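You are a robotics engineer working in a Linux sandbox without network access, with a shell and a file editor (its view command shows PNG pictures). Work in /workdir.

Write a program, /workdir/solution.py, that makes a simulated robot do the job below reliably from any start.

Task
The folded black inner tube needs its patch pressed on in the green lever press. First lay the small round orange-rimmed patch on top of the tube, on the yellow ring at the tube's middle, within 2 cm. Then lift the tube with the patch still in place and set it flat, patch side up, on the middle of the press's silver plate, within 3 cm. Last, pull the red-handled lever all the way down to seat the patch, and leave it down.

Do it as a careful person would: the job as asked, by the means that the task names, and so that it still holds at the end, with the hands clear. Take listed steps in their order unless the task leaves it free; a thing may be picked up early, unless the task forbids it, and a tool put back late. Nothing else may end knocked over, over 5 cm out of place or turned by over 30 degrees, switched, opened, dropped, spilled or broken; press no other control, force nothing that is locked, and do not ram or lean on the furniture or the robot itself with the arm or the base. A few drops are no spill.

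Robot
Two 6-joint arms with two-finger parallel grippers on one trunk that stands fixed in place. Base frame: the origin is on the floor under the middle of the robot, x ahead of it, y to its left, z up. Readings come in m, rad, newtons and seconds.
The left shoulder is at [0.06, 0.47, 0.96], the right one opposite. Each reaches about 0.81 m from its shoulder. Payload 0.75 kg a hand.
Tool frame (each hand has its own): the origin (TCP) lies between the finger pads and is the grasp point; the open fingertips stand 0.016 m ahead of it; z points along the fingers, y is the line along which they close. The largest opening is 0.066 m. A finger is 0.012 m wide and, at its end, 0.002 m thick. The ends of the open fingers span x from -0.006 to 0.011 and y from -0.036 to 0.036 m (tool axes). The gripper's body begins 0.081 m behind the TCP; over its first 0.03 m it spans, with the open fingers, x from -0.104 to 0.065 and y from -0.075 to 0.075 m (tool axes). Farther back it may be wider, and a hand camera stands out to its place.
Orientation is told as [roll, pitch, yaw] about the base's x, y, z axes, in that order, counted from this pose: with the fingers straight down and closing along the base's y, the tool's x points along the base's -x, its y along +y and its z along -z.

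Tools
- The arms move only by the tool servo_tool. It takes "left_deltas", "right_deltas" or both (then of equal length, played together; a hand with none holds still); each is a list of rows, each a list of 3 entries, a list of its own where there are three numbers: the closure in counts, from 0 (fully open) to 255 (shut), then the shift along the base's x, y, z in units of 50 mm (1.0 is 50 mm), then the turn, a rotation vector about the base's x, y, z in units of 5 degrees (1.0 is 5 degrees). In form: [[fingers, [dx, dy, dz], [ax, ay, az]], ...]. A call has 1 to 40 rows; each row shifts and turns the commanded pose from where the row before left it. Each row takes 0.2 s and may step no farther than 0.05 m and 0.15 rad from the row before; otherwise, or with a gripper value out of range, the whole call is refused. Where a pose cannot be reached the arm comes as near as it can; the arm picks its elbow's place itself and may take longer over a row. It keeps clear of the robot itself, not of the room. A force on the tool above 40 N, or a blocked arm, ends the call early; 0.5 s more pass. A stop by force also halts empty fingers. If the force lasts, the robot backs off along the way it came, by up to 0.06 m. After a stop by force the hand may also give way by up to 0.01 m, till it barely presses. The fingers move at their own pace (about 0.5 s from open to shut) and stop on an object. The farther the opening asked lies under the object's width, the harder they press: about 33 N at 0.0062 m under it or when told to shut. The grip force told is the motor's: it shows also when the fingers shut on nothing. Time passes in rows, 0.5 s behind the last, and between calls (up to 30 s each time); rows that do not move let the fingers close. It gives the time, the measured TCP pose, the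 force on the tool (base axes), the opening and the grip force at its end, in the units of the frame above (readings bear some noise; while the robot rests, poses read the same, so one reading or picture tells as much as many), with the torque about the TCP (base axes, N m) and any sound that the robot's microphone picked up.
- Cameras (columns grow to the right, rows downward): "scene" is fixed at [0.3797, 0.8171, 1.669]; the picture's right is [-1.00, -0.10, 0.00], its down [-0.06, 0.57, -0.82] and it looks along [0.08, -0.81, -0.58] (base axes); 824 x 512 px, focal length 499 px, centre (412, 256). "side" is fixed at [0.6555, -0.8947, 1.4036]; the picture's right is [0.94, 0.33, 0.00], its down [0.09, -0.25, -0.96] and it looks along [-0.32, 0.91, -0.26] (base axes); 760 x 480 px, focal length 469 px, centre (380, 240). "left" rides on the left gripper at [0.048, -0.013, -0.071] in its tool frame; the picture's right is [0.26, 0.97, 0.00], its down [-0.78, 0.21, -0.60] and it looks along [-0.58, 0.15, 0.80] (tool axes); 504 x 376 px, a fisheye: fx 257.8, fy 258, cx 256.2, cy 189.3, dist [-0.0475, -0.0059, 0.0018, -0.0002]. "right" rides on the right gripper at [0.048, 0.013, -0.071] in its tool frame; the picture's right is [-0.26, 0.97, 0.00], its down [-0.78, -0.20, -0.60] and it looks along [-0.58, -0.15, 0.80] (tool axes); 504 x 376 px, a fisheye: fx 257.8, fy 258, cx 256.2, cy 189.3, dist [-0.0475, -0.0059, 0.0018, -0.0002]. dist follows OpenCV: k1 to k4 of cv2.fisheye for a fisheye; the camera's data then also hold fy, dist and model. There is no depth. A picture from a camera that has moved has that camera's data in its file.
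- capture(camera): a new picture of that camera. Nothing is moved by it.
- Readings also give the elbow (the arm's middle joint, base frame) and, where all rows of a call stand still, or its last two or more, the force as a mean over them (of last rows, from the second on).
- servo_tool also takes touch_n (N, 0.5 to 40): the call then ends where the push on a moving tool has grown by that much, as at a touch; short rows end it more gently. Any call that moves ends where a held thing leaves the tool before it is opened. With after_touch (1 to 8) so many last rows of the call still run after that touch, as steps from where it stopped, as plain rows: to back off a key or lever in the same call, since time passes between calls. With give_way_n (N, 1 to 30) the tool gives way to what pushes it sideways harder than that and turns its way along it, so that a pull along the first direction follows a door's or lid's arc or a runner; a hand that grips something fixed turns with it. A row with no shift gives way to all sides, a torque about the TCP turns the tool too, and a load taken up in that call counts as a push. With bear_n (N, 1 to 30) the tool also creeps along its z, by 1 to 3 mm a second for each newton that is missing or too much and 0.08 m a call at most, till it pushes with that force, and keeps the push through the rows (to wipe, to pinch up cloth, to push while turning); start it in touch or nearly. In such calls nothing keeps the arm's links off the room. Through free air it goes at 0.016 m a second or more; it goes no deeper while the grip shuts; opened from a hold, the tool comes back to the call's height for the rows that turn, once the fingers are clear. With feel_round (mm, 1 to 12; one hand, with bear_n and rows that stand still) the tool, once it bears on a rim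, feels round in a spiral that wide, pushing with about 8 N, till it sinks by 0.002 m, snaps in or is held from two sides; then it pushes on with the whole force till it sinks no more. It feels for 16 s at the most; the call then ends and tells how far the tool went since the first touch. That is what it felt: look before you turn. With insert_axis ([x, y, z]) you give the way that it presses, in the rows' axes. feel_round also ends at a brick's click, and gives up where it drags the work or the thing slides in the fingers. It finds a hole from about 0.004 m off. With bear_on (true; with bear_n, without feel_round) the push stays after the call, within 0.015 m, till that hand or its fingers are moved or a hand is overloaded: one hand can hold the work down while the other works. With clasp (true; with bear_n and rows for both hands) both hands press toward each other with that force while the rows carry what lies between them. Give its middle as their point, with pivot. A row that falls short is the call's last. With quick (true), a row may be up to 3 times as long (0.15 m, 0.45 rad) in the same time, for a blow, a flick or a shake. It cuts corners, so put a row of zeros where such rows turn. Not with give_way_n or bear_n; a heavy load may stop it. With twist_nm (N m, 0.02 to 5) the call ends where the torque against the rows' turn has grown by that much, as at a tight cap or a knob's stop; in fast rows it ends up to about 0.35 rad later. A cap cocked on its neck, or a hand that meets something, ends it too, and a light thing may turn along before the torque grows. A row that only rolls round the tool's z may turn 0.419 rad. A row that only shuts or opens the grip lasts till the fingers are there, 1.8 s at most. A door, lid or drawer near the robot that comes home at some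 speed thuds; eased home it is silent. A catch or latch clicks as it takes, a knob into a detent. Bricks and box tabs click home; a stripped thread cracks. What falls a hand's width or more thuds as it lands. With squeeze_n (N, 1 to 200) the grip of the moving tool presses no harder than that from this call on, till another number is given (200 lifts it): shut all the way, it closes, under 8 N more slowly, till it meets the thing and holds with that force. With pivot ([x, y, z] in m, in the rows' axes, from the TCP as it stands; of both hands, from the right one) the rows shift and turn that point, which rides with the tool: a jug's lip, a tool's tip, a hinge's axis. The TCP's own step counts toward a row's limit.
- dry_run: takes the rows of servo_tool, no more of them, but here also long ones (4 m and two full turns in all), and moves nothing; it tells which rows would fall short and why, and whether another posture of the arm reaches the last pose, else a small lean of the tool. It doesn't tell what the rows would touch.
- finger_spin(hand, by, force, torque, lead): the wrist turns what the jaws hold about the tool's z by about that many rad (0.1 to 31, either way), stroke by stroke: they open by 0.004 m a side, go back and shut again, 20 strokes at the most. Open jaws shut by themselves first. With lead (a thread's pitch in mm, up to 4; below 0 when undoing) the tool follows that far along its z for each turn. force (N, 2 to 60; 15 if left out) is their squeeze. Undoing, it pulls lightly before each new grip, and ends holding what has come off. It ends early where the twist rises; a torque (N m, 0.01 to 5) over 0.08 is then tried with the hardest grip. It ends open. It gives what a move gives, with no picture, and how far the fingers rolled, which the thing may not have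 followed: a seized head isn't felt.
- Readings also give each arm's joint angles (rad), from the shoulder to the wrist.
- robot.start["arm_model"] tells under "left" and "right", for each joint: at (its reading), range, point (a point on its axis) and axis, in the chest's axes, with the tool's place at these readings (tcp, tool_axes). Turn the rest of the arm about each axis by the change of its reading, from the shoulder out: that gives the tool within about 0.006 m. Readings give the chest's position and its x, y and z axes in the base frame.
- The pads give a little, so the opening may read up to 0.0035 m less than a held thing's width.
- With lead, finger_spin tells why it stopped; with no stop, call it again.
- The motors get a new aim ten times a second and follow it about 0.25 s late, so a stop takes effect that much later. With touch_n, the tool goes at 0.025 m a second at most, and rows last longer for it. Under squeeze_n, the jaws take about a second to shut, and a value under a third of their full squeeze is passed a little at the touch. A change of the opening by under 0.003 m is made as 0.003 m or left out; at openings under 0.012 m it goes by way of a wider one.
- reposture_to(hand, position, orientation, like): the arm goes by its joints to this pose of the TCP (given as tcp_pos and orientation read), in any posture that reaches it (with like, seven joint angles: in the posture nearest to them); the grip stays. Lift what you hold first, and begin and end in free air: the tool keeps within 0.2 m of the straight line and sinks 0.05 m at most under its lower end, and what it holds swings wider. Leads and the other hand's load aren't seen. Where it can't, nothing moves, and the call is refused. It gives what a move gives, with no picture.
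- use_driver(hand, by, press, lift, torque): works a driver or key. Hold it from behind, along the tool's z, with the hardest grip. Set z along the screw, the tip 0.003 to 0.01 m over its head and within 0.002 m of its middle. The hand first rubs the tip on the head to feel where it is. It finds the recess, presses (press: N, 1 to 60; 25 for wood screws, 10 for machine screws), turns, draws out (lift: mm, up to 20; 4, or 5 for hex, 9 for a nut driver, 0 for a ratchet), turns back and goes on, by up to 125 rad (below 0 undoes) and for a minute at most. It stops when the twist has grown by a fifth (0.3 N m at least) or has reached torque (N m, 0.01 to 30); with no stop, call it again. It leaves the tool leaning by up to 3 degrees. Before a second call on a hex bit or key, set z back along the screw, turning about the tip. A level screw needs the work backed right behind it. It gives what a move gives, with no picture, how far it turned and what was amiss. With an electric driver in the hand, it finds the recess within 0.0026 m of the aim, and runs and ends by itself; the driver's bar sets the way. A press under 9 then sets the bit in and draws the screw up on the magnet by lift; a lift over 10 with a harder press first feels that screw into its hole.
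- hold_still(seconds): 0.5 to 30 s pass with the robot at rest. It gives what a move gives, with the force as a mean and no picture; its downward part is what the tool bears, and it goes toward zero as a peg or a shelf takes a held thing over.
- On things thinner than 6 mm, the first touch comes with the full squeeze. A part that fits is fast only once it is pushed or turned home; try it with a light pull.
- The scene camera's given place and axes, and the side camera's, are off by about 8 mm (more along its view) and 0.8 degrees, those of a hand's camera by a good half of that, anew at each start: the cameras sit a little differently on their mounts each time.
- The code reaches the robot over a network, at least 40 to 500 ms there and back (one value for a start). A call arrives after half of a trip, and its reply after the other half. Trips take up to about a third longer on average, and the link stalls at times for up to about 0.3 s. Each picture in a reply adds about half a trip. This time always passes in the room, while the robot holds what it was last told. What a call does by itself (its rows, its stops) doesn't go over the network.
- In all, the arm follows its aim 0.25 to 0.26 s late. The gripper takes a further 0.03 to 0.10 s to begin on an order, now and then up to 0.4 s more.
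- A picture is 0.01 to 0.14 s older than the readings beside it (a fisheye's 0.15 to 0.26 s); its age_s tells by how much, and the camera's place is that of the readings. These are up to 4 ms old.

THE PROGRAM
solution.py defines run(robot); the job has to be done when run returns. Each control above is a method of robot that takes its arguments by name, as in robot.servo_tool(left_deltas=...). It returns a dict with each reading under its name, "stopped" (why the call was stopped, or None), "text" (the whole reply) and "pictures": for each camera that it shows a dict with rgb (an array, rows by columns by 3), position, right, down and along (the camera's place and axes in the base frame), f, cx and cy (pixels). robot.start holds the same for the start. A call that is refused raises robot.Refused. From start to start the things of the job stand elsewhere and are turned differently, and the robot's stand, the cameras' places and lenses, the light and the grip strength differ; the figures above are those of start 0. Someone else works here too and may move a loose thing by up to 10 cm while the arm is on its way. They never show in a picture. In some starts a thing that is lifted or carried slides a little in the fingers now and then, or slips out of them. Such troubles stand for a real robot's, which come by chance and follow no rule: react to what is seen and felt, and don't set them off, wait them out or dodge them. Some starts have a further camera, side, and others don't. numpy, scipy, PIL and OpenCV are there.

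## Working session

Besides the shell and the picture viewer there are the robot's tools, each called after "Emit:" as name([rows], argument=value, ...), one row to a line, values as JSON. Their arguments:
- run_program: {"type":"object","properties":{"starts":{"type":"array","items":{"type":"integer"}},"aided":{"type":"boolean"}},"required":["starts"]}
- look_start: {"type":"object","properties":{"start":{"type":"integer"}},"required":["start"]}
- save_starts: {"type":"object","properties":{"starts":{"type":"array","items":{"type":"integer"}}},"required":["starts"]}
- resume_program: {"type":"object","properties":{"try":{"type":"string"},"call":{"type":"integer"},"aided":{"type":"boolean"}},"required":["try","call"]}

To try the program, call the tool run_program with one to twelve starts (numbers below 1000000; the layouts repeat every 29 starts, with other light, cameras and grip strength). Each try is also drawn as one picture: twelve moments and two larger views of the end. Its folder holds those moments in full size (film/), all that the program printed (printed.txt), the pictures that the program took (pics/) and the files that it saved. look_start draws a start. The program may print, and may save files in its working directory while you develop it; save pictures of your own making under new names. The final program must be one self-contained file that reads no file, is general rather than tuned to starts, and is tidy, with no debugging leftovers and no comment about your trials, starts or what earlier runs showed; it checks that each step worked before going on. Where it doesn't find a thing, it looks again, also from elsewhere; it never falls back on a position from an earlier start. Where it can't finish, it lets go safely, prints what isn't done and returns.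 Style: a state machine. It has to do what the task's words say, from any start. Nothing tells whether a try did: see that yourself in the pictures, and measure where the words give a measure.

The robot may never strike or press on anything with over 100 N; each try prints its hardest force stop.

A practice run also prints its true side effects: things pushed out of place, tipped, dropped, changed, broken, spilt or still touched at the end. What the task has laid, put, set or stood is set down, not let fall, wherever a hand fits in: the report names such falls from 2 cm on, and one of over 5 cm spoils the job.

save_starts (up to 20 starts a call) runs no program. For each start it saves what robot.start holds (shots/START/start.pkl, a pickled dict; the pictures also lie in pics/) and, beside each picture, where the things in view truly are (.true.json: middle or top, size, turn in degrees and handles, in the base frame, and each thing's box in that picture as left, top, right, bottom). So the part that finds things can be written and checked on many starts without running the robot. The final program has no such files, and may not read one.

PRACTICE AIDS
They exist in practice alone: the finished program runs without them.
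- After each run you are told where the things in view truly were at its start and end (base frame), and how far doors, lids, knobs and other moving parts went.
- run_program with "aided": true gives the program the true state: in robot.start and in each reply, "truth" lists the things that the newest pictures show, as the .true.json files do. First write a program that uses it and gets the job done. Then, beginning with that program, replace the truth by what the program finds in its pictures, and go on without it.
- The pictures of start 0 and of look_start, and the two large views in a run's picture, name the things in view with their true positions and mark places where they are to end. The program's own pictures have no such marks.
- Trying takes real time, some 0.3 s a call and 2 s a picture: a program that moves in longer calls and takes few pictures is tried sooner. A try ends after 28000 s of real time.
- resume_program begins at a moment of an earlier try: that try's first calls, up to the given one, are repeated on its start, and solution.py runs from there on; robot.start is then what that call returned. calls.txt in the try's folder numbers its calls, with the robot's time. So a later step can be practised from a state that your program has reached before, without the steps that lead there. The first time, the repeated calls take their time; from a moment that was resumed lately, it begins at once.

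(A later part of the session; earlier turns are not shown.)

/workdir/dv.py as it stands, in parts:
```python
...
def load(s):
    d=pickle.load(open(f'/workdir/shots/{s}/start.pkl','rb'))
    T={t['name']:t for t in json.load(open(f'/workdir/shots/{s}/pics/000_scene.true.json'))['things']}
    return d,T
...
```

Emit:
run_program(starts=[200003,211010,222017,233024,244031,255038,266045,277052,288059,299066,310073,321080], aided=true)

```text
start 200003: the program ran to its end; ended at 128 s after 90 calls; force stops 1, the hardest at 40 N; side effects: none; picture: runs/039_start200003/film.png
truly, at the start (base frame, m): tube patch middle [0.573, -0.054, 0.881], turned 57.0 degrees; folded inner tube middle [0.586, 0.105, 0.897], turned 90.0 degrees; vulcaniser plate top [0.64, 0.3, 0.9], turned -90.0 degrees; tube vulcaniser clamp lever middle [0.709, 0.3, 1.116], turned to 0.0 degrees (shut 0.0, open 40.0); tube vulcaniser switch middle [0.486, 0.42, 0.83], turned to 0.0 degrees (shut 0.0, open 90.0)
truly, at the end (base frame, m): tube patch middle [0.618, 0.307, 0.909], turned 160.0 degrees; folded inner tube middle [0.62, 0.305, 0.917], turned 148.0 degrees; vulcaniser plate top [0.64, 0.3, 0.9], turned -90.0 degrees; tube vulcaniser clamp lever middle [0.68, 0.3, 1.008], turned to 38.2 degrees (shut 0.0, open 40.0); tube vulcaniser switch middle [0.486, 0.42, 0.83], turned to 0.0 degrees (shut 0.0, open 90.0)
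truly, parts that move: tube vulcaniser clamp lever turns from 0 (shut) to 40 (open) degrees: 0 at the start, 0 to 38.3 on the way, 38.2 at the end; tube vulcaniser switch turns from 0 (shut) to 90 (open) degrees: 0 at the start, 0 to 0 on the way, 0 at the end
Done: the patch is on the tube, the tube is on the plate and the lever is down.
CREEP -22,7 -20,5 | -22,7 -20,5 | -22,7 -20,5
pick(patch l 50) withdraw(42) pick(tube l 50) withdraw(6) [-22,7 -20,5] release_lever(38) H37.3
t 128 believed misses 2.1 7.3 mounts [True, True]

start 211010: the program ran to its end; ended at 180 s after 91 calls; force stops 1, the hardest at 40 N; side effects: none; picture: runs/039_start211010/film.png
truly, at the start (base frame, m): tube patch middle [0.531, -0.137, 0.881], turned 1.0 degrees; folded inner tube middle [0.505, 0.02, 0.897], turned 90.0 degrees; vulcaniser plate top [0.59, 0.25, 0.9], turned -90.0 degrees; tube vulcaniser clamp lever middle [0.659, 0.25, 1.116], turned to 0.0 degrees (shut 0.0, open 40.0); tube vulcaniser switch middle [0.436, 0.37, 0.83], turned to 0.0 degrees (shut 0.0, open 90.0)
truly, at the end (base frame, m): tube patch middle [0.573, 0.258, 0.909], turned 49.0 degrees; folded inner tube middle [0.578, 0.252, 0.917], turned 139.0 degrees; vulcaniser plate top [0.59, 0.25, 0.9], turned -90.0 degrees; tube vulcaniser clamp lever middle [0.63, 0.25, 1.009], turned to 38.2 degrees (shut 0.0, open 40.0); tube vulcaniser switch middle [0.436, 0.37, 0.83], turned to 0.0 degrees (shut 0.0, open 90.0)
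truly, parts that move: tube vulcaniser clamp lever turns from 0 (shut) to 40 (open) degrees: 0 at the start, 0 to 38.3 on the way, 38.2 at the end; tube vulcaniser switch turns from 0 (shut) to 90 (open) degrees: 0 at the start, 0 to 0 on the way, 0 at the end
Done: the patch is on the tube, the tube is on the plate and the lever is down.
CREEP -16,8 -12,2 | -17,8 -12,2 | -17,8 -12,2
pick(patch r 38) withdraw(42) pick(tube l 50) withdraw(6) [-16,8 -12,2] release_lever(38) H37.5
t 179 believed misses 6.2 3.0 mounts [True, True]

start 222017: the program ran to its end; ended at 136 s after 88 calls; force stops 1, the hardest at 40 N; side effects: none; picture: runs/039_start222017/film.png
truly, at the start (base frame, m): tube patch middle [0.481, -0.1, 0.881], turned 170.0 degrees; folded inner tube middle [0.533, 0.09, 0.897], turned 90.0 degrees; vulcaniser plate top [0.59, 0.3, 0.9], turned -90.0 degrees; tube vulcaniser clamp lever middle [0.659, 0.3, 1.116], turned to 0.0 degrees (shut 0.0, open 40.0); tube vulcaniser switch middle [0.436, 0.42, 0.83], turned to 0.0 degrees (shut 0.0, open 90.0)
truly, at the end (base frame, m): tube patch middle [0.574, 0.302, 0.909], turned -129.0 degrees; folded inner tube middle [0.574, 0.306, 0.917], turned 151.0 degrees; vulcaniser plate top [0.59, 0.3, 0.9], turned -90.0 degrees; tube vulcaniser clamp lever middle [0.63, 0.3, 1.009], turned to 38.2 degrees (shut 0.0, open 40.0); tube vulcaniser switch middle [0.436, 0.42, 0.83], turned to 0.0 degrees (shut 0.0, open 90.0)
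truly, parts that move: tube vulcaniser clamp lever turns from 0 (shut) to 40 (open) degrees: 0 at the start, 0 to 38.2 on the way, 38.2 at the end; tube vulcaniser switch turns from 0 (shut) to 90 (open) degrees: 0 at the start, 0 to 0 on the way, 0 at the end
Done: the patch is on the tube, the tube is on the plate and the lever is down.
CREEP -16,2 -16,6 | -16,2 -16,6 | -16,2 -16,6
pick(patch l 44) withdraw(42) pick(tube l 50) withdraw(6) [-16,2 -16,6] release_lever(38) H38.9
t 136 believed misses 4.1 5.9 mounts [True, True]

start 233024: the program ran to its end; ended at 149 s after 92 calls; force stops 1, the hardest at 40 N; side effects: none; picture: runs/039_start233024/film.png
truly, at the start (base frame, m): tube patch middle [0.631, -0.141, 0.881], turned 52.0 degrees; folded inner tube middle [0.587, 0.037, 0.897], turned 90.0 degrees; vulcaniser plate top [0.64, 0.25, 0.9], turned -90.0 degrees; tube vulcaniser clamp lever middle [0.709, 0.25, 1.116], turned to 0.0 degrees (shut 0.0, open 40.0); tube vulcaniser switch middle [0.486, 0.37, 0.83], turned to 0.0 degrees (shut 0.0, open 90.0)
truly, at the end (base frame, m): tube patch middle [0.627, 0.257, 0.909], turned 117.0 degrees; folded inner tube middle [0.628, 0.255, 0.917], turned 149.0 degrees; vulcaniser plate top [0.64, 0.25, 0.9], turned -90.0 degrees; tube vulcaniser clamp lever middle [0.68, 0.25, 1.009], turned to 38.1 degrees (shut 0.0, open 40.0); tube vulcaniser switch middle [0.486, 0.37, 0.83], turned to 0.0 degrees (shut 0.0, open 90.0)
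truly, parts that move: tube vulcaniser clamp lever turns from 0 (shut) to 40 (open) degrees: 0 at the start, 0 to 38.2 on the way, 38.1 at the end; tube vulcaniser switch turns from 0 (shut) to 90 (open) degrees: 0 at the start, 0 to 0 on the way, 0 at the end
Done: the patch is on the tube, the tube is on the plate and the lever is down.
CREEP -13,7 -12,5 | -13,7 -12,5 | -13,7 -12,5
pick(patch r 50) withdraw(42) pick(tube l 50) withdraw(6) [-13,7 -12,5] release_lever(39) H39.3
t 149 believed misses 2.3 5.5 mounts [True, True]

start 244031: the program ran to its end; ended at 161 s after 99 calls; force stops 1, the hardest at 40 N; side effects: none; picture: runs/039_start244031/film.png
truly, at the start (base frame, m): tube patch middle [0.519, -0.124, 0.881], turned 133.0 degrees; folded inner tube middle [0.605, -0.022, 0.897], turned 90.0 degrees; vulcaniser plate top [0.59, 0.25, 0.9], turned -90.0 degrees; tube vulcaniser clamp lever middle [0.659, 0.25, 1.116], turned to 0.0 degrees (shut 0.0, open 40.0); tube vulcaniser switch middle [0.436, 0.37, 0.83], turned to 0.0 degrees (shut 0.0, open 90.0)
truly, at the end (base frame, m): tube patch middle [0.58, 0.252, 0.909], turned 175.0 degrees; folded inner tube middle [0.576, 0.252, 0.917], turned 138.0 degrees; vulcaniser plate top [0.59, 0.25, 0.9], turned -90.0 degrees; tube vulcaniser clamp lever middle [0.63, 0.25, 1.009], turned to 38.1 degrees (shut 0.0, open 40.0); tube vulcaniser switch middle [0.436, 0.37, 0.83], turned to 0.0 degrees (shut 0.0, open 90.0)
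truly, parts that move: tube vulcaniser clamp lever turns from 0 (shut) to 40 (open) degrees: 0 at the start, 0 to 38.2 on the way, 38.1 at the end; tube vulcaniser switch turns from 0 (shut) to 90 (open) degrees: 0 at the start, 0 to 0 on the way, 0 at the end
Done: the patch is on the tube, the tube is on the plate and the lever is down.
CREEP -10,2 -14,2 | -10,2 -14,2 | -10,2 -14,2
pick(patch r 44) withdraw(58) pick(patch r 44) withdraw(43) pick(tube l 50) withdraw(6) [-9,2 -14,2] release_lever(38) H37.3
t 161 believed misses 4.4 1.8 mounts [True, True]

start 255038: the program ran to its end; ended at 178 s after 109 calls; force stops 1, the hardest at 40 N; side effects: none; picture: runs/039_start255038/film.png
truly, at the start (base frame, m): tube patch middle [0.533, -0.079, 0.881], turned -71.0 degrees; folded inner tube middle [0.431, 0.063, 0.897], turned 90.0 degrees; vulcaniser plate top [0.54, 0.3, 0.9], turned -90.0 degrees; tube vulcaniser clamp lever middle [0.609, 0.3, 1.116], turned to 0.0 degrees (shut 0.0, open 40.0); tube vulcaniser switch middle [0.386, 0.42, 0.83], turned to 0.0 degrees (shut 0.0, open 90.0)
truly, at the end (base frame, m): tube patch middle [0.52, 0.306, 0.909], turned 13.0 degrees; folded inner tube middle [0.526, 0.308, 0.917], turned 143.0 degrees; vulcaniser plate top [0.54, 0.3, 0.9], turned -90.0 degrees; tube vulcaniser clamp lever middle [0.58, 0.3, 1.008], turned to 38.2 degrees (shut 0.0, open 40.0); tube vulcaniser switch middle [0.386, 0.42, 0.83], turned to 0.0 degrees (shut 0.0, open 90.0)
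truly, parts that move: tube vulcaniser clamp lever turns from 0 (shut) to 40 (open) degrees: 0 at the start, 0 to 38.2 on the way, 38.2 at the end; tube vulcaniser switch turns from 0 (shut) to 90 (open) degrees: 0 at the start, 0 to 0 on the way, 0 at the end
Done: the patch is on the tube, the tube is on the plate and the lever is down.
CREEP -18,7 -14,7 | -19,7 -14,7 | -20,6 -14,8
pick(patch r 30) STOP recover withdraw(34) pick(patch r 30) withdraw(43) pick(tube l 50) withdraw(6) [-18,7 -14,7] release_lever(38) H37.7
t 178 believed misses 3.6 6.3 mounts [True, True]

start 266045: the program ran to its end; ended at 189 s after 123 calls; force stops 1, the hardest at 40 N; side effects: none; picture: runs/039_start266045/film.png
truly, at the start (base frame, m): tube patch middle [0.597, -0.125, 0.881], turned 37.0 degrees; folded inner tube middle [0.616, 0.028, 0.897], turned 90.0 degrees; vulcaniser plate top [0.64, 0.25, 0.9], turned -90.0 degrees; tube vulcaniser clamp lever middle [0.709, 0.25, 1.116], turned to 0.0 degrees (shut 0.0, open 40.0); tube vulcaniser switch middle [0.486, 0.37, 0.83], turned to 0.0 degrees (shut 0.0, open 90.0)
truly, at the end (base frame, m): tube patch middle [0.625, 0.255, 0.909], turned 78.0 degrees; folded inner tube middle [0.625, 0.255, 0.917], turned 147.0 degrees; vulcaniser plate top [0.64, 0.25, 0.9], turned -90.0 degrees; tube vulcaniser clamp lever middle [0.68, 0.25, 1.009], turned to 38.2 degrees (shut 0.0, open 40.0); tube vulcaniser switch middle [0.486, 0.37, 0.83], turned to 0.0 degrees (shut 0.0, open 90.0)
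truly, parts that move: tube vulcaniser clamp lever turns from 0 (shut) to 40 (open) degrees: 0 at the start, 0 to 38.2 on the way, 38.2 at the end; tube vulcaniser switch turns from 0 (shut) to 90 (open) degrees: 0 at the start, 0 to 0 on the way, 0 at the end
Done: the patch is on the tube, the tube is on the plate and the lever is down.
CREEP -15,5 -15,5 | -15,5 -15,5 | -15,5 -15,5
pick(patch r 38 R) withdraw(58) pick(patch r 44 R) withdraw(42) pick(patch l 50) withdraw(42) pick(tube l 50) withdraw(6) [-14,5 -15,5] release_lever(38) H39.0
t 189 believed misses 1.1 4.0 mounts [True, True]

start 277052: the program ran to its end; ended at 211 s after 111 calls; force stops 1, the hardest at 40 N; side effects: none; picture: runs/039_start277052/film.png
truly, at the start (base frame, m): tube patch middle [0.628, -0.148, 0.881], turned -90.0 degrees; folded inner tube middle [0.492, -0.029, 0.897], turned 90.0 degrees; vulcaniser plate top [0.54, 0.2, 0.9], turned -90.0 degrees; tube vulcaniser clamp lever middle [0.609, 0.2, 1.116], turned to 0.0 degrees (shut 0.0, open 40.0); tube vulcaniser switch middle [0.386, 0.32, 0.83], turned to 0.0 degrees (shut 0.0, open 90.0)
truly, at the end (base frame, m): tube patch middle [0.519, 0.185, 0.909], turned -55.0 degrees; folded inner tube middle [0.519, 0.197, 0.917], turned 132.0 degrees; vulcaniser plate top [0.54, 0.2, 0.9], turned -90.0 degrees; tube vulcaniser clamp lever middle [0.58, 0.2, 1.008], turned to 38.3 degrees (shut 0.0, open 40.0); tube vulcaniser switch middle [0.386, 0.32, 0.83], turned to 0.0 degrees (shut 0.0, open 90.0)
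truly, parts that move: tube vulcaniser clamp lever turns from 0 (shut) to 40 (open) degrees: 0 at the start, 0 to 38.4 on the way, 38.3 at the end; tube vulcaniser switch turns from 0 (shut) to 90 (open) degrees: 0 at the start, 0 to 0 on the way, 0 at the end
Done: the patch is on the tube, the tube is on the plate and the lever is down.
CREEP -22,-5 -22,-2 | -21,-15 -21,-3 | -21,-15 -21,-3
pick(patch r 38) STOP recover withdraw(32) pick(tube l 50) STOP recover withdraw(0) pick(tube l 50) SAG SAG withdraw(6) [-24,7 -22,-1] release_lever(39) H37.7
t 210 believed misses 8.9 7.5 mounts [True, True]

start 288059: the program ran to its end; ended at 172 s after 102 calls; force stops 1, the hardest at 40 N; side effects: none; picture: runs/039_start288059/film.png
truly, at the start (base frame, m): tube patch middle [0.554, -0.091, 0.881], turned 75.0 degrees; folded inner tube middle [0.571, 0.092, 0.897], turned 90.0 degrees; vulcaniser plate top [0.64, 0.3, 0.9], turned -90.0 degrees; tube vulcaniser clamp lever middle [0.709, 0.3, 1.116], turned to 0.0 degrees (shut 0.0, open 40.0); tube vulcaniser switch middle [0.486, 0.42, 0.83], turned to 0.0 degrees (shut 0.0, open 90.0)
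truly, at the end (base frame, m): tube patch middle [0.627, 0.299, 0.909], turned 127.0 degrees; folded inner tube middle [0.626, 0.302, 0.917], turned 135.0 degrees; vulcaniser plate top [0.64, 0.3, 0.9], turned -90.0 degrees; tube vulcaniser clamp lever middle [0.68, 0.3, 1.009], turned to 38.1 degrees (shut 0.0, open 40.0); tube vulcaniser switch middle [0.486, 0.42, 0.83], turned to 0.0 degrees (shut 0.0, open 90.0)
truly, parts that move: tube vulcaniser clamp lever turns from 0 (shut) to 40 (open) degrees: 0 at the start, 0 to 38.2 on the way, 38.1 at the end; tube vulcaniser switch turns from 0 (shut) to 90 (open) degrees: 0 at the start, 0 to 0 on the way, 0 at the end
Done: the patch is on the tube, the tube is on the plate and the lever is down.
CREEP -13,-1 -14,2 | -13,-1 -14,2 | -13,-1 -14,2
pick(patch l 50) withdraw(42) pick(tube l 50) STOP recover withdraw(0) pick(tube l 50) withdraw(6) [-13,-1 -14,2] release_lever(39) H36.9
t 172 believed misses 3.2 1.8 mounts [True, True]

start 299066: the program ran to its end; ended at 193 s after 119 calls; force stops 1, the hardest at 40 N; side effects: none; picture: runs/039_start299066/film.png
truly, at the start (base frame, m): tube patch middle [0.617, -0.097, 0.881], turned -171.0 degrees; folded inner tube middle [0.599, 0.109, 0.897], turned 90.0 degrees; vulcaniser plate top [0.64, 0.3, 0.9], turned -90.0 degrees; tube vulcaniser clamp lever middle [0.709, 0.3, 1.116], turned to 0.0 degrees (shut 0.0, open 40.0); tube vulcaniser switch middle [0.486, 0.42, 0.83], turned to 0.0 degrees (shut 0.0, open 90.0)
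truly, at the end (base frame, m): tube patch middle [0.62, 0.3, 0.909], turned -97.0 degrees; folded inner tube middle [0.621, 0.296, 0.917], turned 145.0 degrees; vulcaniser plate top [0.64, 0.3, 0.9], turned -90.0 degrees; tube vulcaniser clamp lever middle [0.68, 0.3, 1.008], turned to 38.2 degrees (shut 0.0, open 40.0); tube vulcaniser switch middle [0.486, 0.42, 0.83], turned to 0.0 degrees (shut 0.0, open 90.0)
truly, parts that move: tube vulcaniser clamp lever turns from 0 (shut) to 40 (open) degrees: 0 at the start, 0 to 38.2 on the way, 38.2 at the end; tube vulcaniser switch turns from 0 (shut) to 90 (open) degrees: 0 at the start, 0 to 0 on the way, 0 at the end
Done: the patch is on the tube, the tube is on the plate and the lever is down.
CREEP -20,0 -19,-4 | -20,0 -19,-4 | -20,0 -19,-4
pick(patch r 38 R) withdraw(42) pick(patch l 44) withdraw(42) pick(tube l 50) withdraw(7) [-20,0 -18,-4] release_lever(39) H37.0
t 193 believed misses 3.6 5.4 mounts [True, True]

start 310073: the program ran to its end; ended at 143 s after 91 calls; force stops 1, the hardest at 40 N; side effects: none; picture: runs/039_start310073/film.png
truly, at the start (base frame, m): tube patch middle [0.486, -0.021, 0.881], turned -79.0 degrees; folded inner tube middle [0.563, -0.001, 0.897], turned 90.0 degrees; vulcaniser plate top [0.59, 0.25, 0.9], turned -90.0 degrees; tube vulcaniser clamp lever middle [0.659, 0.25, 1.116], turned to 0.0 degrees (shut 0.0, open 40.0); tube vulcaniser switch middle [0.436, 0.37, 0.83], turned to 0.0 degrees (shut 0.0, open 90.0)
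truly, at the end (base frame, m): tube patch middle [0.579, 0.255, 0.909], turned -17.0 degrees; folded inner tube middle [0.575, 0.254, 0.917], turned 135.0 degrees; vulcaniser plate top [0.59, 0.25, 0.9], turned -90.0 degrees; tube vulcaniser clamp lever middle [0.63, 0.25, 1.009], turned to 38.2 degrees (shut 0.0, open 40.0); tube vulcaniser switch middle [0.436, 0.37, 0.83], turned to 0.0 degrees (shut 0.0, open 90.0)
truly, parts that move: tube vulcaniser clamp lever turns from 0 (shut) to 40 (open) degrees: 0 at the start, 0 to 38.2 on the way, 38.2 at the end; tube vulcaniser switch turns from 0 (shut) to 90 (open) degrees: 0 at the start, 0 to 0 on the way, 0 at the end
Done: the patch is on the tube, the tube is on the plate and the lever is down.
CREEP -11,5 -15,4 | -11,5 -15,4 | -11,5 -15,4
pick(patch r 44) withdraw(42) pick(tube l 50) withdraw(6) [-11,5 -15,4] release_lever(38) H38.8
t 143 believed misses 3.8 3.9 mounts [True, True]

start 321080: the program ran to its end; ended at 188 s after 123 calls; force stops 1, the hardest at 40 N; side effects: none; picture: runs/039_start321080/film.png
truly, at the start (base frame, m): tube patch middle [0.628, -0.097, 0.881], turned -82.0 degrees; folded inner tube middle [0.64, 0.098, 0.897], turned 90.0 degrees; vulcaniser plate top [0.64, 0.3, 0.9], turned -90.0 degrees; tube vulcaniser clamp lever middle [0.709, 0.3, 1.116], turned to 0.0 degrees (shut 0.0, open 40.0); tube vulcaniser switch middle [0.486, 0.42, 0.83], turned to 0.0 degrees (shut 0.0, open 90.0)
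truly, at the end (base frame, m): tube patch middle [0.624, 0.302, 0.909], turned -7.0 degrees; folded inner tube middle [0.623, 0.301, 0.917], turned 147.0 degrees; vulcaniser plate top [0.64, 0.3, 0.9], turned -90.0 degrees; tube vulcaniser clamp lever middle [0.68, 0.3, 1.009], turned to 38.2 degrees (shut 0.0, open 40.0); tube vulcaniser switch middle [0.486, 0.42, 0.83], turned to 0.0 degrees (shut 0.0, open 90.0)
truly, parts that move: tube vulcaniser clamp lever turns from 0 (shut) to 40 (open) degrees: 0 at the start, 0 to 38.2 on the way, 38.2 at the end; tube vulcaniser switch turns from 0 (shut) to 90 (open) degrees: 0 at the start, 0 to 0 on the way, 0 at the end
Done: the patch is on the tube, the tube is on the plate and the lever is down.
CREEP -16,2 -17,1 | -16,2 -17,1 | -16,2 -17,1
pick(patch r 38 R) withdraw(42) pick(patch l 44) withdraw(58) pick(patch l 44) withdraw(42) pick(tube l 50) withdraw(6) [-16,2 -17,1] release_lever(38) H37.2
t 187 believed misses 1.9 2.6 mounts [True, True]
```

```bash
cd /workdir && sed -n '14,200p' runs/039_start277052/trace.txt | cut -c1-165 | grep -v "saw press\|no press" | tail -62; cat t_creep.py | head -30
```

```text
 12  21.7    saw patch err [-2.7, 3.2] cam [0.0, -0.0, 1.0] tip [-5.0, 0.8, 8.5] roll -0.1
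 14  23.9    saw patch err [-2.8, 3.3] cam [0.0, -0.0, 0.0] tip [1.2, 0.9, 0.3] roll -0.2
 14  23.9 LIFT 
 18  30.0    no tube  held-goal [131.2, -119.0, 17.6] tilt 0.1 w 43.0 z 0.906 true 0.905 0
 18  30.0 CARRY patch right tilt 38 az 30 cost 0.04 
 20  33.6    saw tube err [-2.7, 4.8] cam [0.0, 0.0, 1.0] held-goal [90.7, -83.5, 18.5] tilt 0.3 w 43.0 z 0.906 true 0.905 0
 22  37.4    saw tube err [-3.1, 3.4] cam [-0.0, -0.0, -0.0] held-goal [48.7, -39.8, 16.9] tilt 0.2 w 43.0 z 0.905 true 0.904 0
 24  41.1    saw tube err [-2.7, 3.7] cam [0.0, 0.0, 0.0] held-goal [5.8, -1.3, 18.1] tilt 0.3 w 43.0 z 0.906 true 0.905 0
 24  41.1 SET_DOWN 
 25  44.3   STOPPED stopped in row 3 (right hand): the held thing left the tool; the commanded pose is now the
 25  44.3 RECOVER 
 25  44.3 WITHDRAW w 32.2
 28  49.1 INSPECT 
 30  51.5    saw tube err [0.0, 2.1] cam [-0.0, 0.0, -0.0]
 30  51.5    saw patch err [0.8, 2.9] cam [1.0, 1.0, -1.0]
 31  58.6 INSPECT 
 33  62.4    saw tube err [3.0, -3.1] cam [0.0, 0.0, -0.0]
 33  62.4    no patch 
 35  68.0    saw tube err [1.9, 0.2] cam [-0.0, 0.0, 1.0]
 35  68.0    saw patch err [2.1, 0.7] cam [0.0, -0.0, -0.0]
 35  68.0 PICK tube left tilt 50 az -13 cost 0.30 
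 38  73.5    saw tube err [2.5, 0.5] cam [0.0, -0.0, 0.0] tip [-31.9, 1.6, 40.8] roll 0.0
 40  76.2    saw tube err [2.6, 0.6] cam [0.0, -0.0, -0.0] tip [-16.4, -0.8, 22.8] roll -0.0
 42  78.6    saw tube err [2.7, 0.7] cam [0.0, -0.0, -0.0] tip [-8.8, -0.8, 7.6] roll -0.2
 44  81.1    saw tube err [2.9, 0.5] cam [-0.0, 0.0, -0.0] tip [-4.4, 1.5, -1.5] roll -0.2
 44  81.1 LIFT 
 49  87.5    watch swing 0.8 held-goal [-31.6, -226.4, 15.5] z 0.916 tilt 0.3 w 6.3 err [1.8, -0.5] true 0.913 1
 49  87.5 CARRY tube left tilt 50 az -13 cost 0.30 
 51  91.4    watch swing 1.3 held-goal [-54.4, -170.0, 24.9] z 0.925 tilt 0.9 w 6.6 err [0.9, -1.1] true 0.921 1
 53  95.1    watch swing 0.8 held-goal [-40.8, -92.7, 21.7] z 0.922 tilt 0.5 w 6.6 err [-0.7, -1.7] true 0.918 1
 55  97.9    watch swing 1.3 held-goal [-33.1, -35.9, 18.9] z 0.919 tilt 0.7 w 6.6 err [-1.1, -1.9] true 0.915 2
 56 101.0   STOPPED stopped in row 5 (left hand): the held thing left the tool; the commanded pose is now the 
 56 101.0 RECOVER 
 56 101.0 WITHDRAW w 0.0
 59 105.5 INSPECT 
 61 109.2    saw tube err [1.5, -0.8] cam [-0.0, 0.0, -0.0] tip [-35.3, -10.4, 103.5] roll -2.3
 61 109.2    saw patch err [1.6, -0.2] cam [0.0, -0.0, -1.0]
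 61 109.2 PICK tube left tilt 50 az 16 cost 0.29 
 64 115.2    saw tube err [0.9, -1.1] cam [0.0, -0.0, -0.0] tip [-29.2, 1.0, 43.9] roll 0.5
 66 117.8    saw tube err [1.1, -0.6] cam [0.0, 0.0, 0.0] tip [-19.3, 1.8, 19.0] roll 0.5
 68 120.3    saw tube err [1.1, -0.3] cam [-0.0, 0.0, -0.0] tip [-8.8, 0.6, 8.6] roll 0.3
 70 122.8    saw tube err [1.0, -0.3] cam [-0.0, -0.0, 0.0] tip [-3.9, 1.2, -2.1] roll 0.2
 70 122.8 LIFT 
 74 127.4    watch swing 1.6 held-goal [-10.2, -10.6, 15.9] z 0.916 tilt 0.0 w 5.9 err [-0.2, -3.6] true 0.914 1
 74 127.4 CARRY tube left tilt 50 az 16 cost 0.29 
 76 129.6    watch SAG held-goal [0.7, -1.6, 22.8] z 0.923 tilt 1.2 w 5.9 err [8.7, -0.5] true 0.9 0
 76 129.6 SET_DOWN 
 78 132.4    watch SAG held-goal [1.8, -2.2, 21.7] z 0.922 tilt 2.5 w 5.9 err [9.8, -1.1] true 0.9 0
 80 134.9    watch swing -1.6 held-goal [2.6, -2.2, 3.6] z 0.904 tilt 0.9 w 5.9 err [10.6, -1.2] true 0.9 0
 80 134.9 WITHDRAW w 5.9
 83 140.3 INSPECT 
 85 143.5    saw tube err [0.7, -0.9] cam [-0.0, 0.0, -0.0] tip [-30.7, -21.5, 106.3] roll -2.1
 85 143.5    saw patch err [1.1, -0.1] cam [0.0, 0.0, -1.0]
 85 143.5 GRIP_LEVER 
 87 149.1    handle [-0.1, 1.3, 2.5]
 89 152.2    handle [1.2, 1.6, 1.9]
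 91 156.8 PULL_LEVER 
102 178.5 RELEASE_LEVER angle 38.6
104 183.0 CHECK_LEVER 
105 183.0    handle [3.1, -0.5, 7.1]
105 183.0 FINISH 
import glob,pickle,numpy as np,sys,gc
for d in sorted(sum((glob.glob('runs/%s_start*'%p) for p in sys.argv[1:]),[])):
    try: L=pickle.load(open(d+'/log.pkl','rb')); tr=open(d+'/trace.txt').read().split('\n')
    except Exception: continue
    lev=[int(l.split()[0]) for l in tr if 'PULL_LEVER' in l]
    if not lev: continue
    T={}; S=[]; t=0
    for i,(n,k,r) in enumerate(L):
        t=r.get('t',t); new={x['name']:x for x in r.get('truth') or []}; T.update(new)
        if i==lev[0] or (i>lev[-1] and 'tube patch' in new and n=='capture'):
            c=np.array(T['vulcaniser plate']['top'][:2]); S.append((t,(T['tube patch']['centre'][:2]-c)*1e3,(T['folded inner tube']['centre'][:2]-c)*1e3))
    if len(S)>1: print(d[5:],'p0',S[0][1].round(),'t0',S[0][2].round(),'dp',(S[-1][1]-S[0][1]).round(),'dt',(S[-1][2]-S[0][2]).round(),'yaw',T['folded inner tube']['yaw'])
```

```bash
cd /workdir && python3 - <<'E'
import pickle
L=pickle.load(open('runs/039_start277052/log.pkl','rb'))
for i,(n,k,r) in enumerate(L):
    if i<80: continue
    T={t['name']:t for t in r.get('truth') or []}
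    if n=='capture':
        print(i,round(r.get('t',0),1))
        for nm in ('tube patch','folded inner tube'):
            if nm in T: print('   ',{k:v for k,v in T[nm].items() if k in('centre','foot_top_z','tilt','yaw','turn','yaw_deg')})
print(T['tube patch'])
E
```

```text
80 0
    {'centre': [0.516, 0.207, 0.909], 'yaw': -56.0, 'tilt': 0, 'foot_top_z': [0.908, 0.91]}
    {'centre': [0.518, 0.199, 0.917], 'yaw': 132.0, 'tilt': 0, 'foot_top_z': [0.9, 0.935]}
85 0
    {'centre': [0.516, 0.207, 0.909], 'yaw': -56.0, 'tilt': 0, 'foot_top_z': [0.908, 0.91]}
    {'centre': [0.518, 0.199, 0.917], 'yaw': 132.0, 'tilt': 0, 'foot_top_z': [0.9, 0.935]}
87 0
    {'centre': [0.516, 0.207, 0.909], 'yaw': -56.0, 'tilt': 0, 'foot_top_z': [0.908, 0.91]}
    {'centre': [0.518, 0.199, 0.917], 'yaw': 132.0, 'tilt': 0, 'foot_top_z': [0.9, 0.935]}
89 0
    {'centre': [0.516, 0.207, 0.909], 'yaw': -56.0, 'tilt': 0, 'foot_top_z': [0.908, 0.91]}
    {'centre': [0.518, 0.199, 0.917], 'yaw': 132.0, 'tilt': 0, 'foot_top_z': [0.9, 0.935]}
105 0
    {'centre': [0.517, 0.203, 0.909], 'yaw': -57.0, 'tilt': 0, 'foot_top_z': [0.908, 0.91]}
    {'centre': [0.518, 0.199, 0.917], 'yaw': 132.0, 'tilt': 0, 'foot_top_z': [0.9, 0.935]}
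107 0
    {'centre': [0.518, 0.195, 0.909], 'yaw': -56.0, 'tilt': 0, 'foot_top_z': [0.908, 0.91]}
    {'centre': [0.518, 0.198, 0.917], 'yaw': 132.0, 'tilt': 0, 'foot_top_z': [0.9, 0.935]}
109 0
    {'centre': [0.519, 0.185, 0.909], 'yaw': -55.0, 'tilt': 1, 'foot_top_z': [0.908, 0.91]}
    {'centre': [0.519, 0.197, 0.917], 'yaw': 132.0, 'tilt': 0, 'foot_top_z': [0.9, 0.935]}
111 0
    {'centre': [0.519, 0.185, 0.909], 'yaw': -55.0, 'tilt': 1, 'foot_top_z': [0.908, 0.91]}
    {'centre': [0.519, 0.197, 0.917], 'yaw': 132.0, 'tilt': 0, 'foot_top_z': [0.9, 0.935]}
{'name': 'tube patch', 'centre': [0.519, 0.185, 0.909], 'size': [0.044, 0.044, 0.002], 'yaw': -55.0, 'tilt': 1, 'foot_top_z': [0.908, 0.91]}
```

```bash
cd /workdir && ls runs | cut -d_ -f1 | uniq -c | tr '\n' ' '; echo; timeout 550 python3 t_creep.py 032 033 037 038 039 > /tmp/creep_new.txt; python3 - <<'E'
import re,numpy as np
rows=[]
for l in open('/tmp/creep_new.txt'):
    v=[float(x) for x in re.findall(r'-?\d+\.?\d*',l.split(' ',1)[1].replace('p0','').replace('t0',''))]
    rows.append((l.split()[0],v))
print(len(rows))
for n,v in rows:
    if np.hypot(v[4],v[5])>=2 or np.hypot(v[6],v[7])>=2: print(n,v)
A=np.array([v for n,v in rows]); print('patch x',np.sort(A[:,0]).astype(int).tolist()); print('yaw',np.sort(A[:,8]).astype(int).tolist())
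E
```

```text
      1 003       1 004       2 005       1 006       4 007       4 008       1 009       1 010       4 011       4 012       8 013      10 014      10 015       8 016       8 017       6 020      10 021       2 022      12 023      12 024       1 025       1 026       1 027       1 028       1 029       1 030       1 031       6 032      12 033      12 034      12 035      12 036      12 037      12 038      12 039 
54
032_start25 [-20.0, 0.0, -20.0, -3.0, -2.0, 0.0, 0.0, 0.0, 121.0]
033_start1103 [-19.0, 4.0, -20.0, -1.0, 0.0, 0.0, -2.0, -1.0, 141.0]
033_start1108 [-22.0, 5.0, -17.0, 6.0, -2.0, 0.0, 0.0, 0.0, 139.0]
037_start3073 [-18.0, 12.0, -18.0, 7.0, -2.0, 0.0, 0.0, 0.0, 148.0]
037_start3189 [-13.0, 5.0, -14.0, 4.0, -2.0, 0.0, 0.0, 0.0, 147.0]
038_start85120 [-14.0, 5.0, -14.0, 4.0, 0.0, 1.0, -3.0, 0.0, 135.0]
039_start255038 [-18.0, 7.0, -14.0, 7.0, -2.0, -1.0, 0.0, 1.0, 143.0]
039_start277052 [-24.0, 7.0, -22.0, -1.0, 3.0, -22.0, 1.0, -2.0, 132.0]
patch x [-29, -24, -23, -22, -22, -22, -22, -21, -20, -20, -19, -19, -19, -18, -18, -18, -18, -18, -18, -17, -17, -16, -16, -16, -16, -16, -15, -14, -14, -14, -14, -14, -14, -13, -13, -13, -13, -13, -13, -13, -13, -13, -12, -12, -12, -12, -12, -11, -11, -11, -11, -10, -9, -9]
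yaw [121, 132, 134, 134, 134, 135, 135, 135, 135, 135, 135, 136, 136, 138, 138, 139, 139, 139, 139, 140, 140, 141, 142, 143, 145, 145, 145, 146, 146, 147, 147, 147, 147, 148, 148, 148, 148, 148, 148, 148, 148, 148, 149, 149, 149, 149, 149, 149, 149, 149, 150, 150, 151, 151]
```

```bash
cd /workdir && printf 'def run(robot):\n    pass\n' > solution.py; sed -n '100,112p' runs/039_start277052/calls.txt
```

```text
100 175.1 s servo_tool
101 176.8 s servo_tool
102 178.5 s servo_tool
103 179.8 s servo_tool
104 183.0 s servo_tool
105 183.4 s capture
106 188.7 s servo_tool
107 189.1 s capture
108 196.3 s hold_still
109 196.7 s capture
110 209.8 s hold_still
111 210.2 s capture
```

Emit:
resume_program(try="039_start277052", call=106, aided=true)

```text
start 277052: the program ran to its end; ended at 189 s after 0 calls; force stops 1, the hardest at 40 N; side effects: none; picture: runs/040_start277052/film.png
truly, at the start (base frame, m): tube patch middle [0.628, -0.148, 0.881], turned -90.0 degrees; folded inner tube middle [0.492, -0.029, 0.897], turned 90.0 degrees; vulcaniser plate top [0.54, 0.2, 0.9], turned -90.0 degrees; tube vulcaniser clamp lever middle [0.609, 0.2, 1.116], turned to 0.0 degrees (shut 0.0, open 40.0); tube vulcaniser switch middle [0.386, 0.32, 0.83], turned to 0.0 degrees (shut 0.0, open 90.0)
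truly, at the end (base frame, m): tube patch middle [0.518, 0.195, 0.909], turned -56.0 degrees; folded inner tube middle [0.518, 0.198, 0.917], turned 132.0 degrees; vulcaniser plate top [0.54, 0.2, 0.9], turned -90.0 degrees; tube vulcaniser clamp lever middle [0.58, 0.2, 1.008], turned to 38.3 degrees (shut 0.0, open 40.0); tube vulcaniser switch middle [0.386, 0.32, 0.83], turned to 0.0 degrees (shut 0.0, open 90.0)
truly, parts that move: tube vulcaniser clamp lever turns from 0 (shut) to 40 (open) degrees: 0 at the start, 0 to 38.4 on the way, 38.3 at the end; tube vulcaniser switch turns from 0 (shut) to 90 (open) degrees: 0 at the start, 0 to 0 on the way, 0 at the end
```

```bash
cd /workdir && cp final_v2.py solution.py && cat > t_epi.py <<'E'
import glob,json,sys,re,numpy as np
def tip(j,side):
    s=1 if side=='left' else -1
    C=np.array([[0.26*s,0.97,0],[-0.78,0.205*s,-0.60],[-0.58,0.15*s,0.80]]).T   # camera axes in tool frame
    B=np.array([j['right'],j['down'],j['along']]).T
    R=B@np.linalg.inv(C); p=np.array(j['position'])-R@np.array([0.048,-0.013*s,-0.071])
    return p+R@np.array([0.0097,0,0.016])
def episodes(d):
    P=[]
    for f in sorted(glob.glob(d+'/pics/*.json')):
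        m=re.search(r'(\d+)_(left|right)\.json$',f)
        if m and int(m[1])>0: P.append((int(m[1]),m[2],tip(json.load(open(f)),m[2])))
    E=[];cur=[]
    for n,s,p in P:
        if p[2]<0.975: cur.append((n,s,p))
        elif cur: E.append(cur); cur=[]
    return [e for e in E]
for d in sorted(sum((glob.glob('runs/%s_start*'%p) for p in sys.argv[1:]),[])):
    out=[]
    for e in episodes(d):
        z=np.array([p[2] for _,_,p in e]); xy=np.array([p[:2] for _,_,p in e])
        # the grasp is the first local minimum after the descent
        g=next((i for i in range(1,len(z)-1) if z[i+1]>z[i]+0.008),None)
        if g is None: out.append('%s:nolift(%d)'%(e[0][1][0],len(z))); continue
        top=np.median(z[g+1:][z[g+1:]>z[g+1:].max()-0.013]); drop=(top-z[-1])*1e3
        out.append('%s:%s(%dmm,%d)'%(e[0][1][0],'set' if drop>8 else 'SLIP',np.linalg.norm(xy[-1]-xy[g])*1e3,drop))
    b=[l for l in open(d+'/printed.txt') if l.startswith('pick')]
    print(d[5:],' '.join(out),'| STOPs %d'%b[0].count('STOP') if b else '')
E
python3 t_epi.py 033 039 | cut -c1-170; echo; python3 t_epi.py 034 035 036 | cut -c1-170
```

```text
033_start1100 r:nolift(1) r:set(116mm,14) l:set(229mm,20) | STOPs 0
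033_start1101 r:set(123mm,24) l:set(79mm,20) l:set(196mm,18) | STOPs 0
033_start1102 r:set(190mm,17) l:set(220mm,22) | STOPs 0
033_start1103 r:SLIP(3mm,0) r:set(123mm,18) l:SLIP(3mm,0) l:set(146mm,34) | STOPs 2
033_start1104 l:SLIP(2mm,0) l:set(147mm,17) l:SLIP(2mm,0) l:set(174mm,19) | STOPs 2
033_start1105 r:nolift(4) r:set(164mm,13) l:set(277mm,22) | STOPs 0
033_start1106 r:set(123mm,19) l:set(175mm,16) | STOPs 0
033_start1107 r:set(84mm,15) l:nolift(5) l:set(226mm,17) | STOPs 1
033_start1108 r:set(163mm,14) l:set(209mm,20) | STOPs 0
033_start1109 r:nolift(4) r:set(167mm,13) l:set(232mm,22) | STOPs 0
033_start1110 r:SLIP(3mm,0) r:SLIP(50mm,1) r:set(80mm,17) l:set(186mm,20) | STOPs 2
033_start1111 r:nolift(1) r:set(182mm,16) l:set(193mm,19) | STOPs 0
039_start200003 l:set(157mm,17) l:set(165mm,16) | STOPs 0
039_start211010 r:set(161mm,17) l:set(206mm,19) | STOPs 0
039_start222017 l:set(195mm,21) l:set(179mm,19) | STOPs 0
039_start233024 r:set(181mm,15) l:set(181mm,20) | STOPs 0
039_start244031 r:nolift(1) r:set(87mm,17) l:set(264mm,21) | STOPs 0
039_start255038 r:SLIP(2mm,0) r:set(132mm,18) l:set(222mm,15) | STOPs 1
039_start266045 r:nolift(1) r:set(166mm,23) l:set(88mm,20) l:set(196mm,20) | STOPs 0
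039_start277052 r:SLIP(178mm,0) l:SLIP(181mm,1) l:set(18mm,15) | STOPs 2
039_start288059 l:set(187mm,21) l:nolift(5) l:set(182mm,19) | STOPs 1
039_start299066 r:set(105mm,25) l:set(149mm,17) l:set(155mm,20) | STOPs 0
039_start310073 r:set(86mm,15) l:set(233mm,18) | STOPs 0
039_start321080 r:set(131mm,24) l:nolift(2) l:set(104mm,17) l:set(184mm,20) | STOPs 0

034_start2000 r:set(101mm,24) l:set(113mm,17) l:set(206mm,18) l:set(6mm,16) 
034_start2001 r:set(187mm,17) l:set(218mm,21) 
034_start2002 r:set(155mm,15) l:set(196mm,18) 
034_start2003 r:nolift(1) r:set(105mm,27) l:set(158mm,20) l:set(187mm,19) 
034_start2004 r:SLIP(108mm,0) l:nolift(5) l:set(275mm,22) 
034_start2005 r:set(127mm,18) l:set(175mm,19) 
034_start2006 r:nolift(2) r:set(87mm,16) l:set(233mm,18) l:set(3mm,17) 
034_start2007 r:nolift(1) r:set(151mm,17) l:set(207mm,18) 
034_start2008 r:nolift(4) r:set(165mm,14) l:set(231mm,20) 
034_start2009 r:SLIP(131mm,1) l:nolift(5) l:set(37mm,20) l:set(188mm,19) 
034_start2010 r:nolift(1) r:set(169mm,12) l:set(192mm,18) 
034_start2011 r:set(131mm,13) l:set(309mm,16) 
035_start2012 r:set(154mm,25) l:set(134mm,17) l:set(199mm,22) 
035_start2013 r:set(177mm,15) l:set(222mm,14) 
035_start2014 r:set(162mm,17) l:set(216mm,15) 
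035_start2015 r:set(152mm,13) l:set(183mm,18) 
035_start2016 r:nolift(3) r:nolift(1) r:set(188mm,17) r:nolift(1) l:set(195mm,21) 
035_start2017 r:nolift(1) r:set(215mm,19) l:set(262mm,21) l:set(16mm,17) 
035_start2018 r:set(161mm,17) l:set(172mm,19) 
035_start2019 r:set(102mm,25) l:set(151mm,18) l:set(162mm,20) 
035_start2020 l:set(147mm,19) l:set(226mm,20) 
035_start2021 r:set(136mm,14) l:set(280mm,28) 
035_start2022 r:SLIP(63mm,1) l:set(157mm,16) l:set(184mm,20) 
035_start2023 l:set(193mm,23) l:SLIP(62mm,-4) l:set(109mm,35) 
036_start2024 r:nolift(2) r:set(162mm,14) l:set(269mm,20) 
036_start2025 l:set(148mm,19) l:set(241mm,22) 
036_start2026 r:set(134mm,14) l:set(266mm,21) 
036_start2027 r:nolift(1) r:nolift(4) r:set(161mm,16) l:set(198mm,19) 
036_start2028 r:set(95mm,14) l:set(236mm,19) 
036_start2029 r:set(119mm,25) l:set(35mm,24) r:set(102mm,16) l:set(259mm,18) 
036_start2030 r:set(190mm,17) l:set(218mm,22) 
036_start2031 r:set(154mm,17) l:set(187mm,20) 
036_start2032 r:set(36mm,24) l:SLIP(57mm,-2) l:set(88mm,18) l:set(185mm,18) 
036_start2033 r:set(158mm,15) l:set(281mm,22) 
036_start2034 r:set(128mm,19) l:set(184mm,17) 
036_start2035 r:set(86mm,13) l:set(232mm,17) 
```

```bash
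cd /workdir && cat src/*.py | cmp - solution.py && cmp solution.py runs/036_start2035/solution.py && echo same && grep -n "#" solution.py | grep -i -E "start [0-9]|trial|run [0-9]|earlier|tried|debug|todo"; grep -n "print(" solution.py
```

```text
same
1534:        print("Done: the patch is on the tube, the tube is on the plate and the lever is down.")
1547:            print("The hand could not be taken home.")
1552:        print(f"Not finished ({reason}): " + ", ".join(step for step, done in steps.items() if not done) + ".")
```

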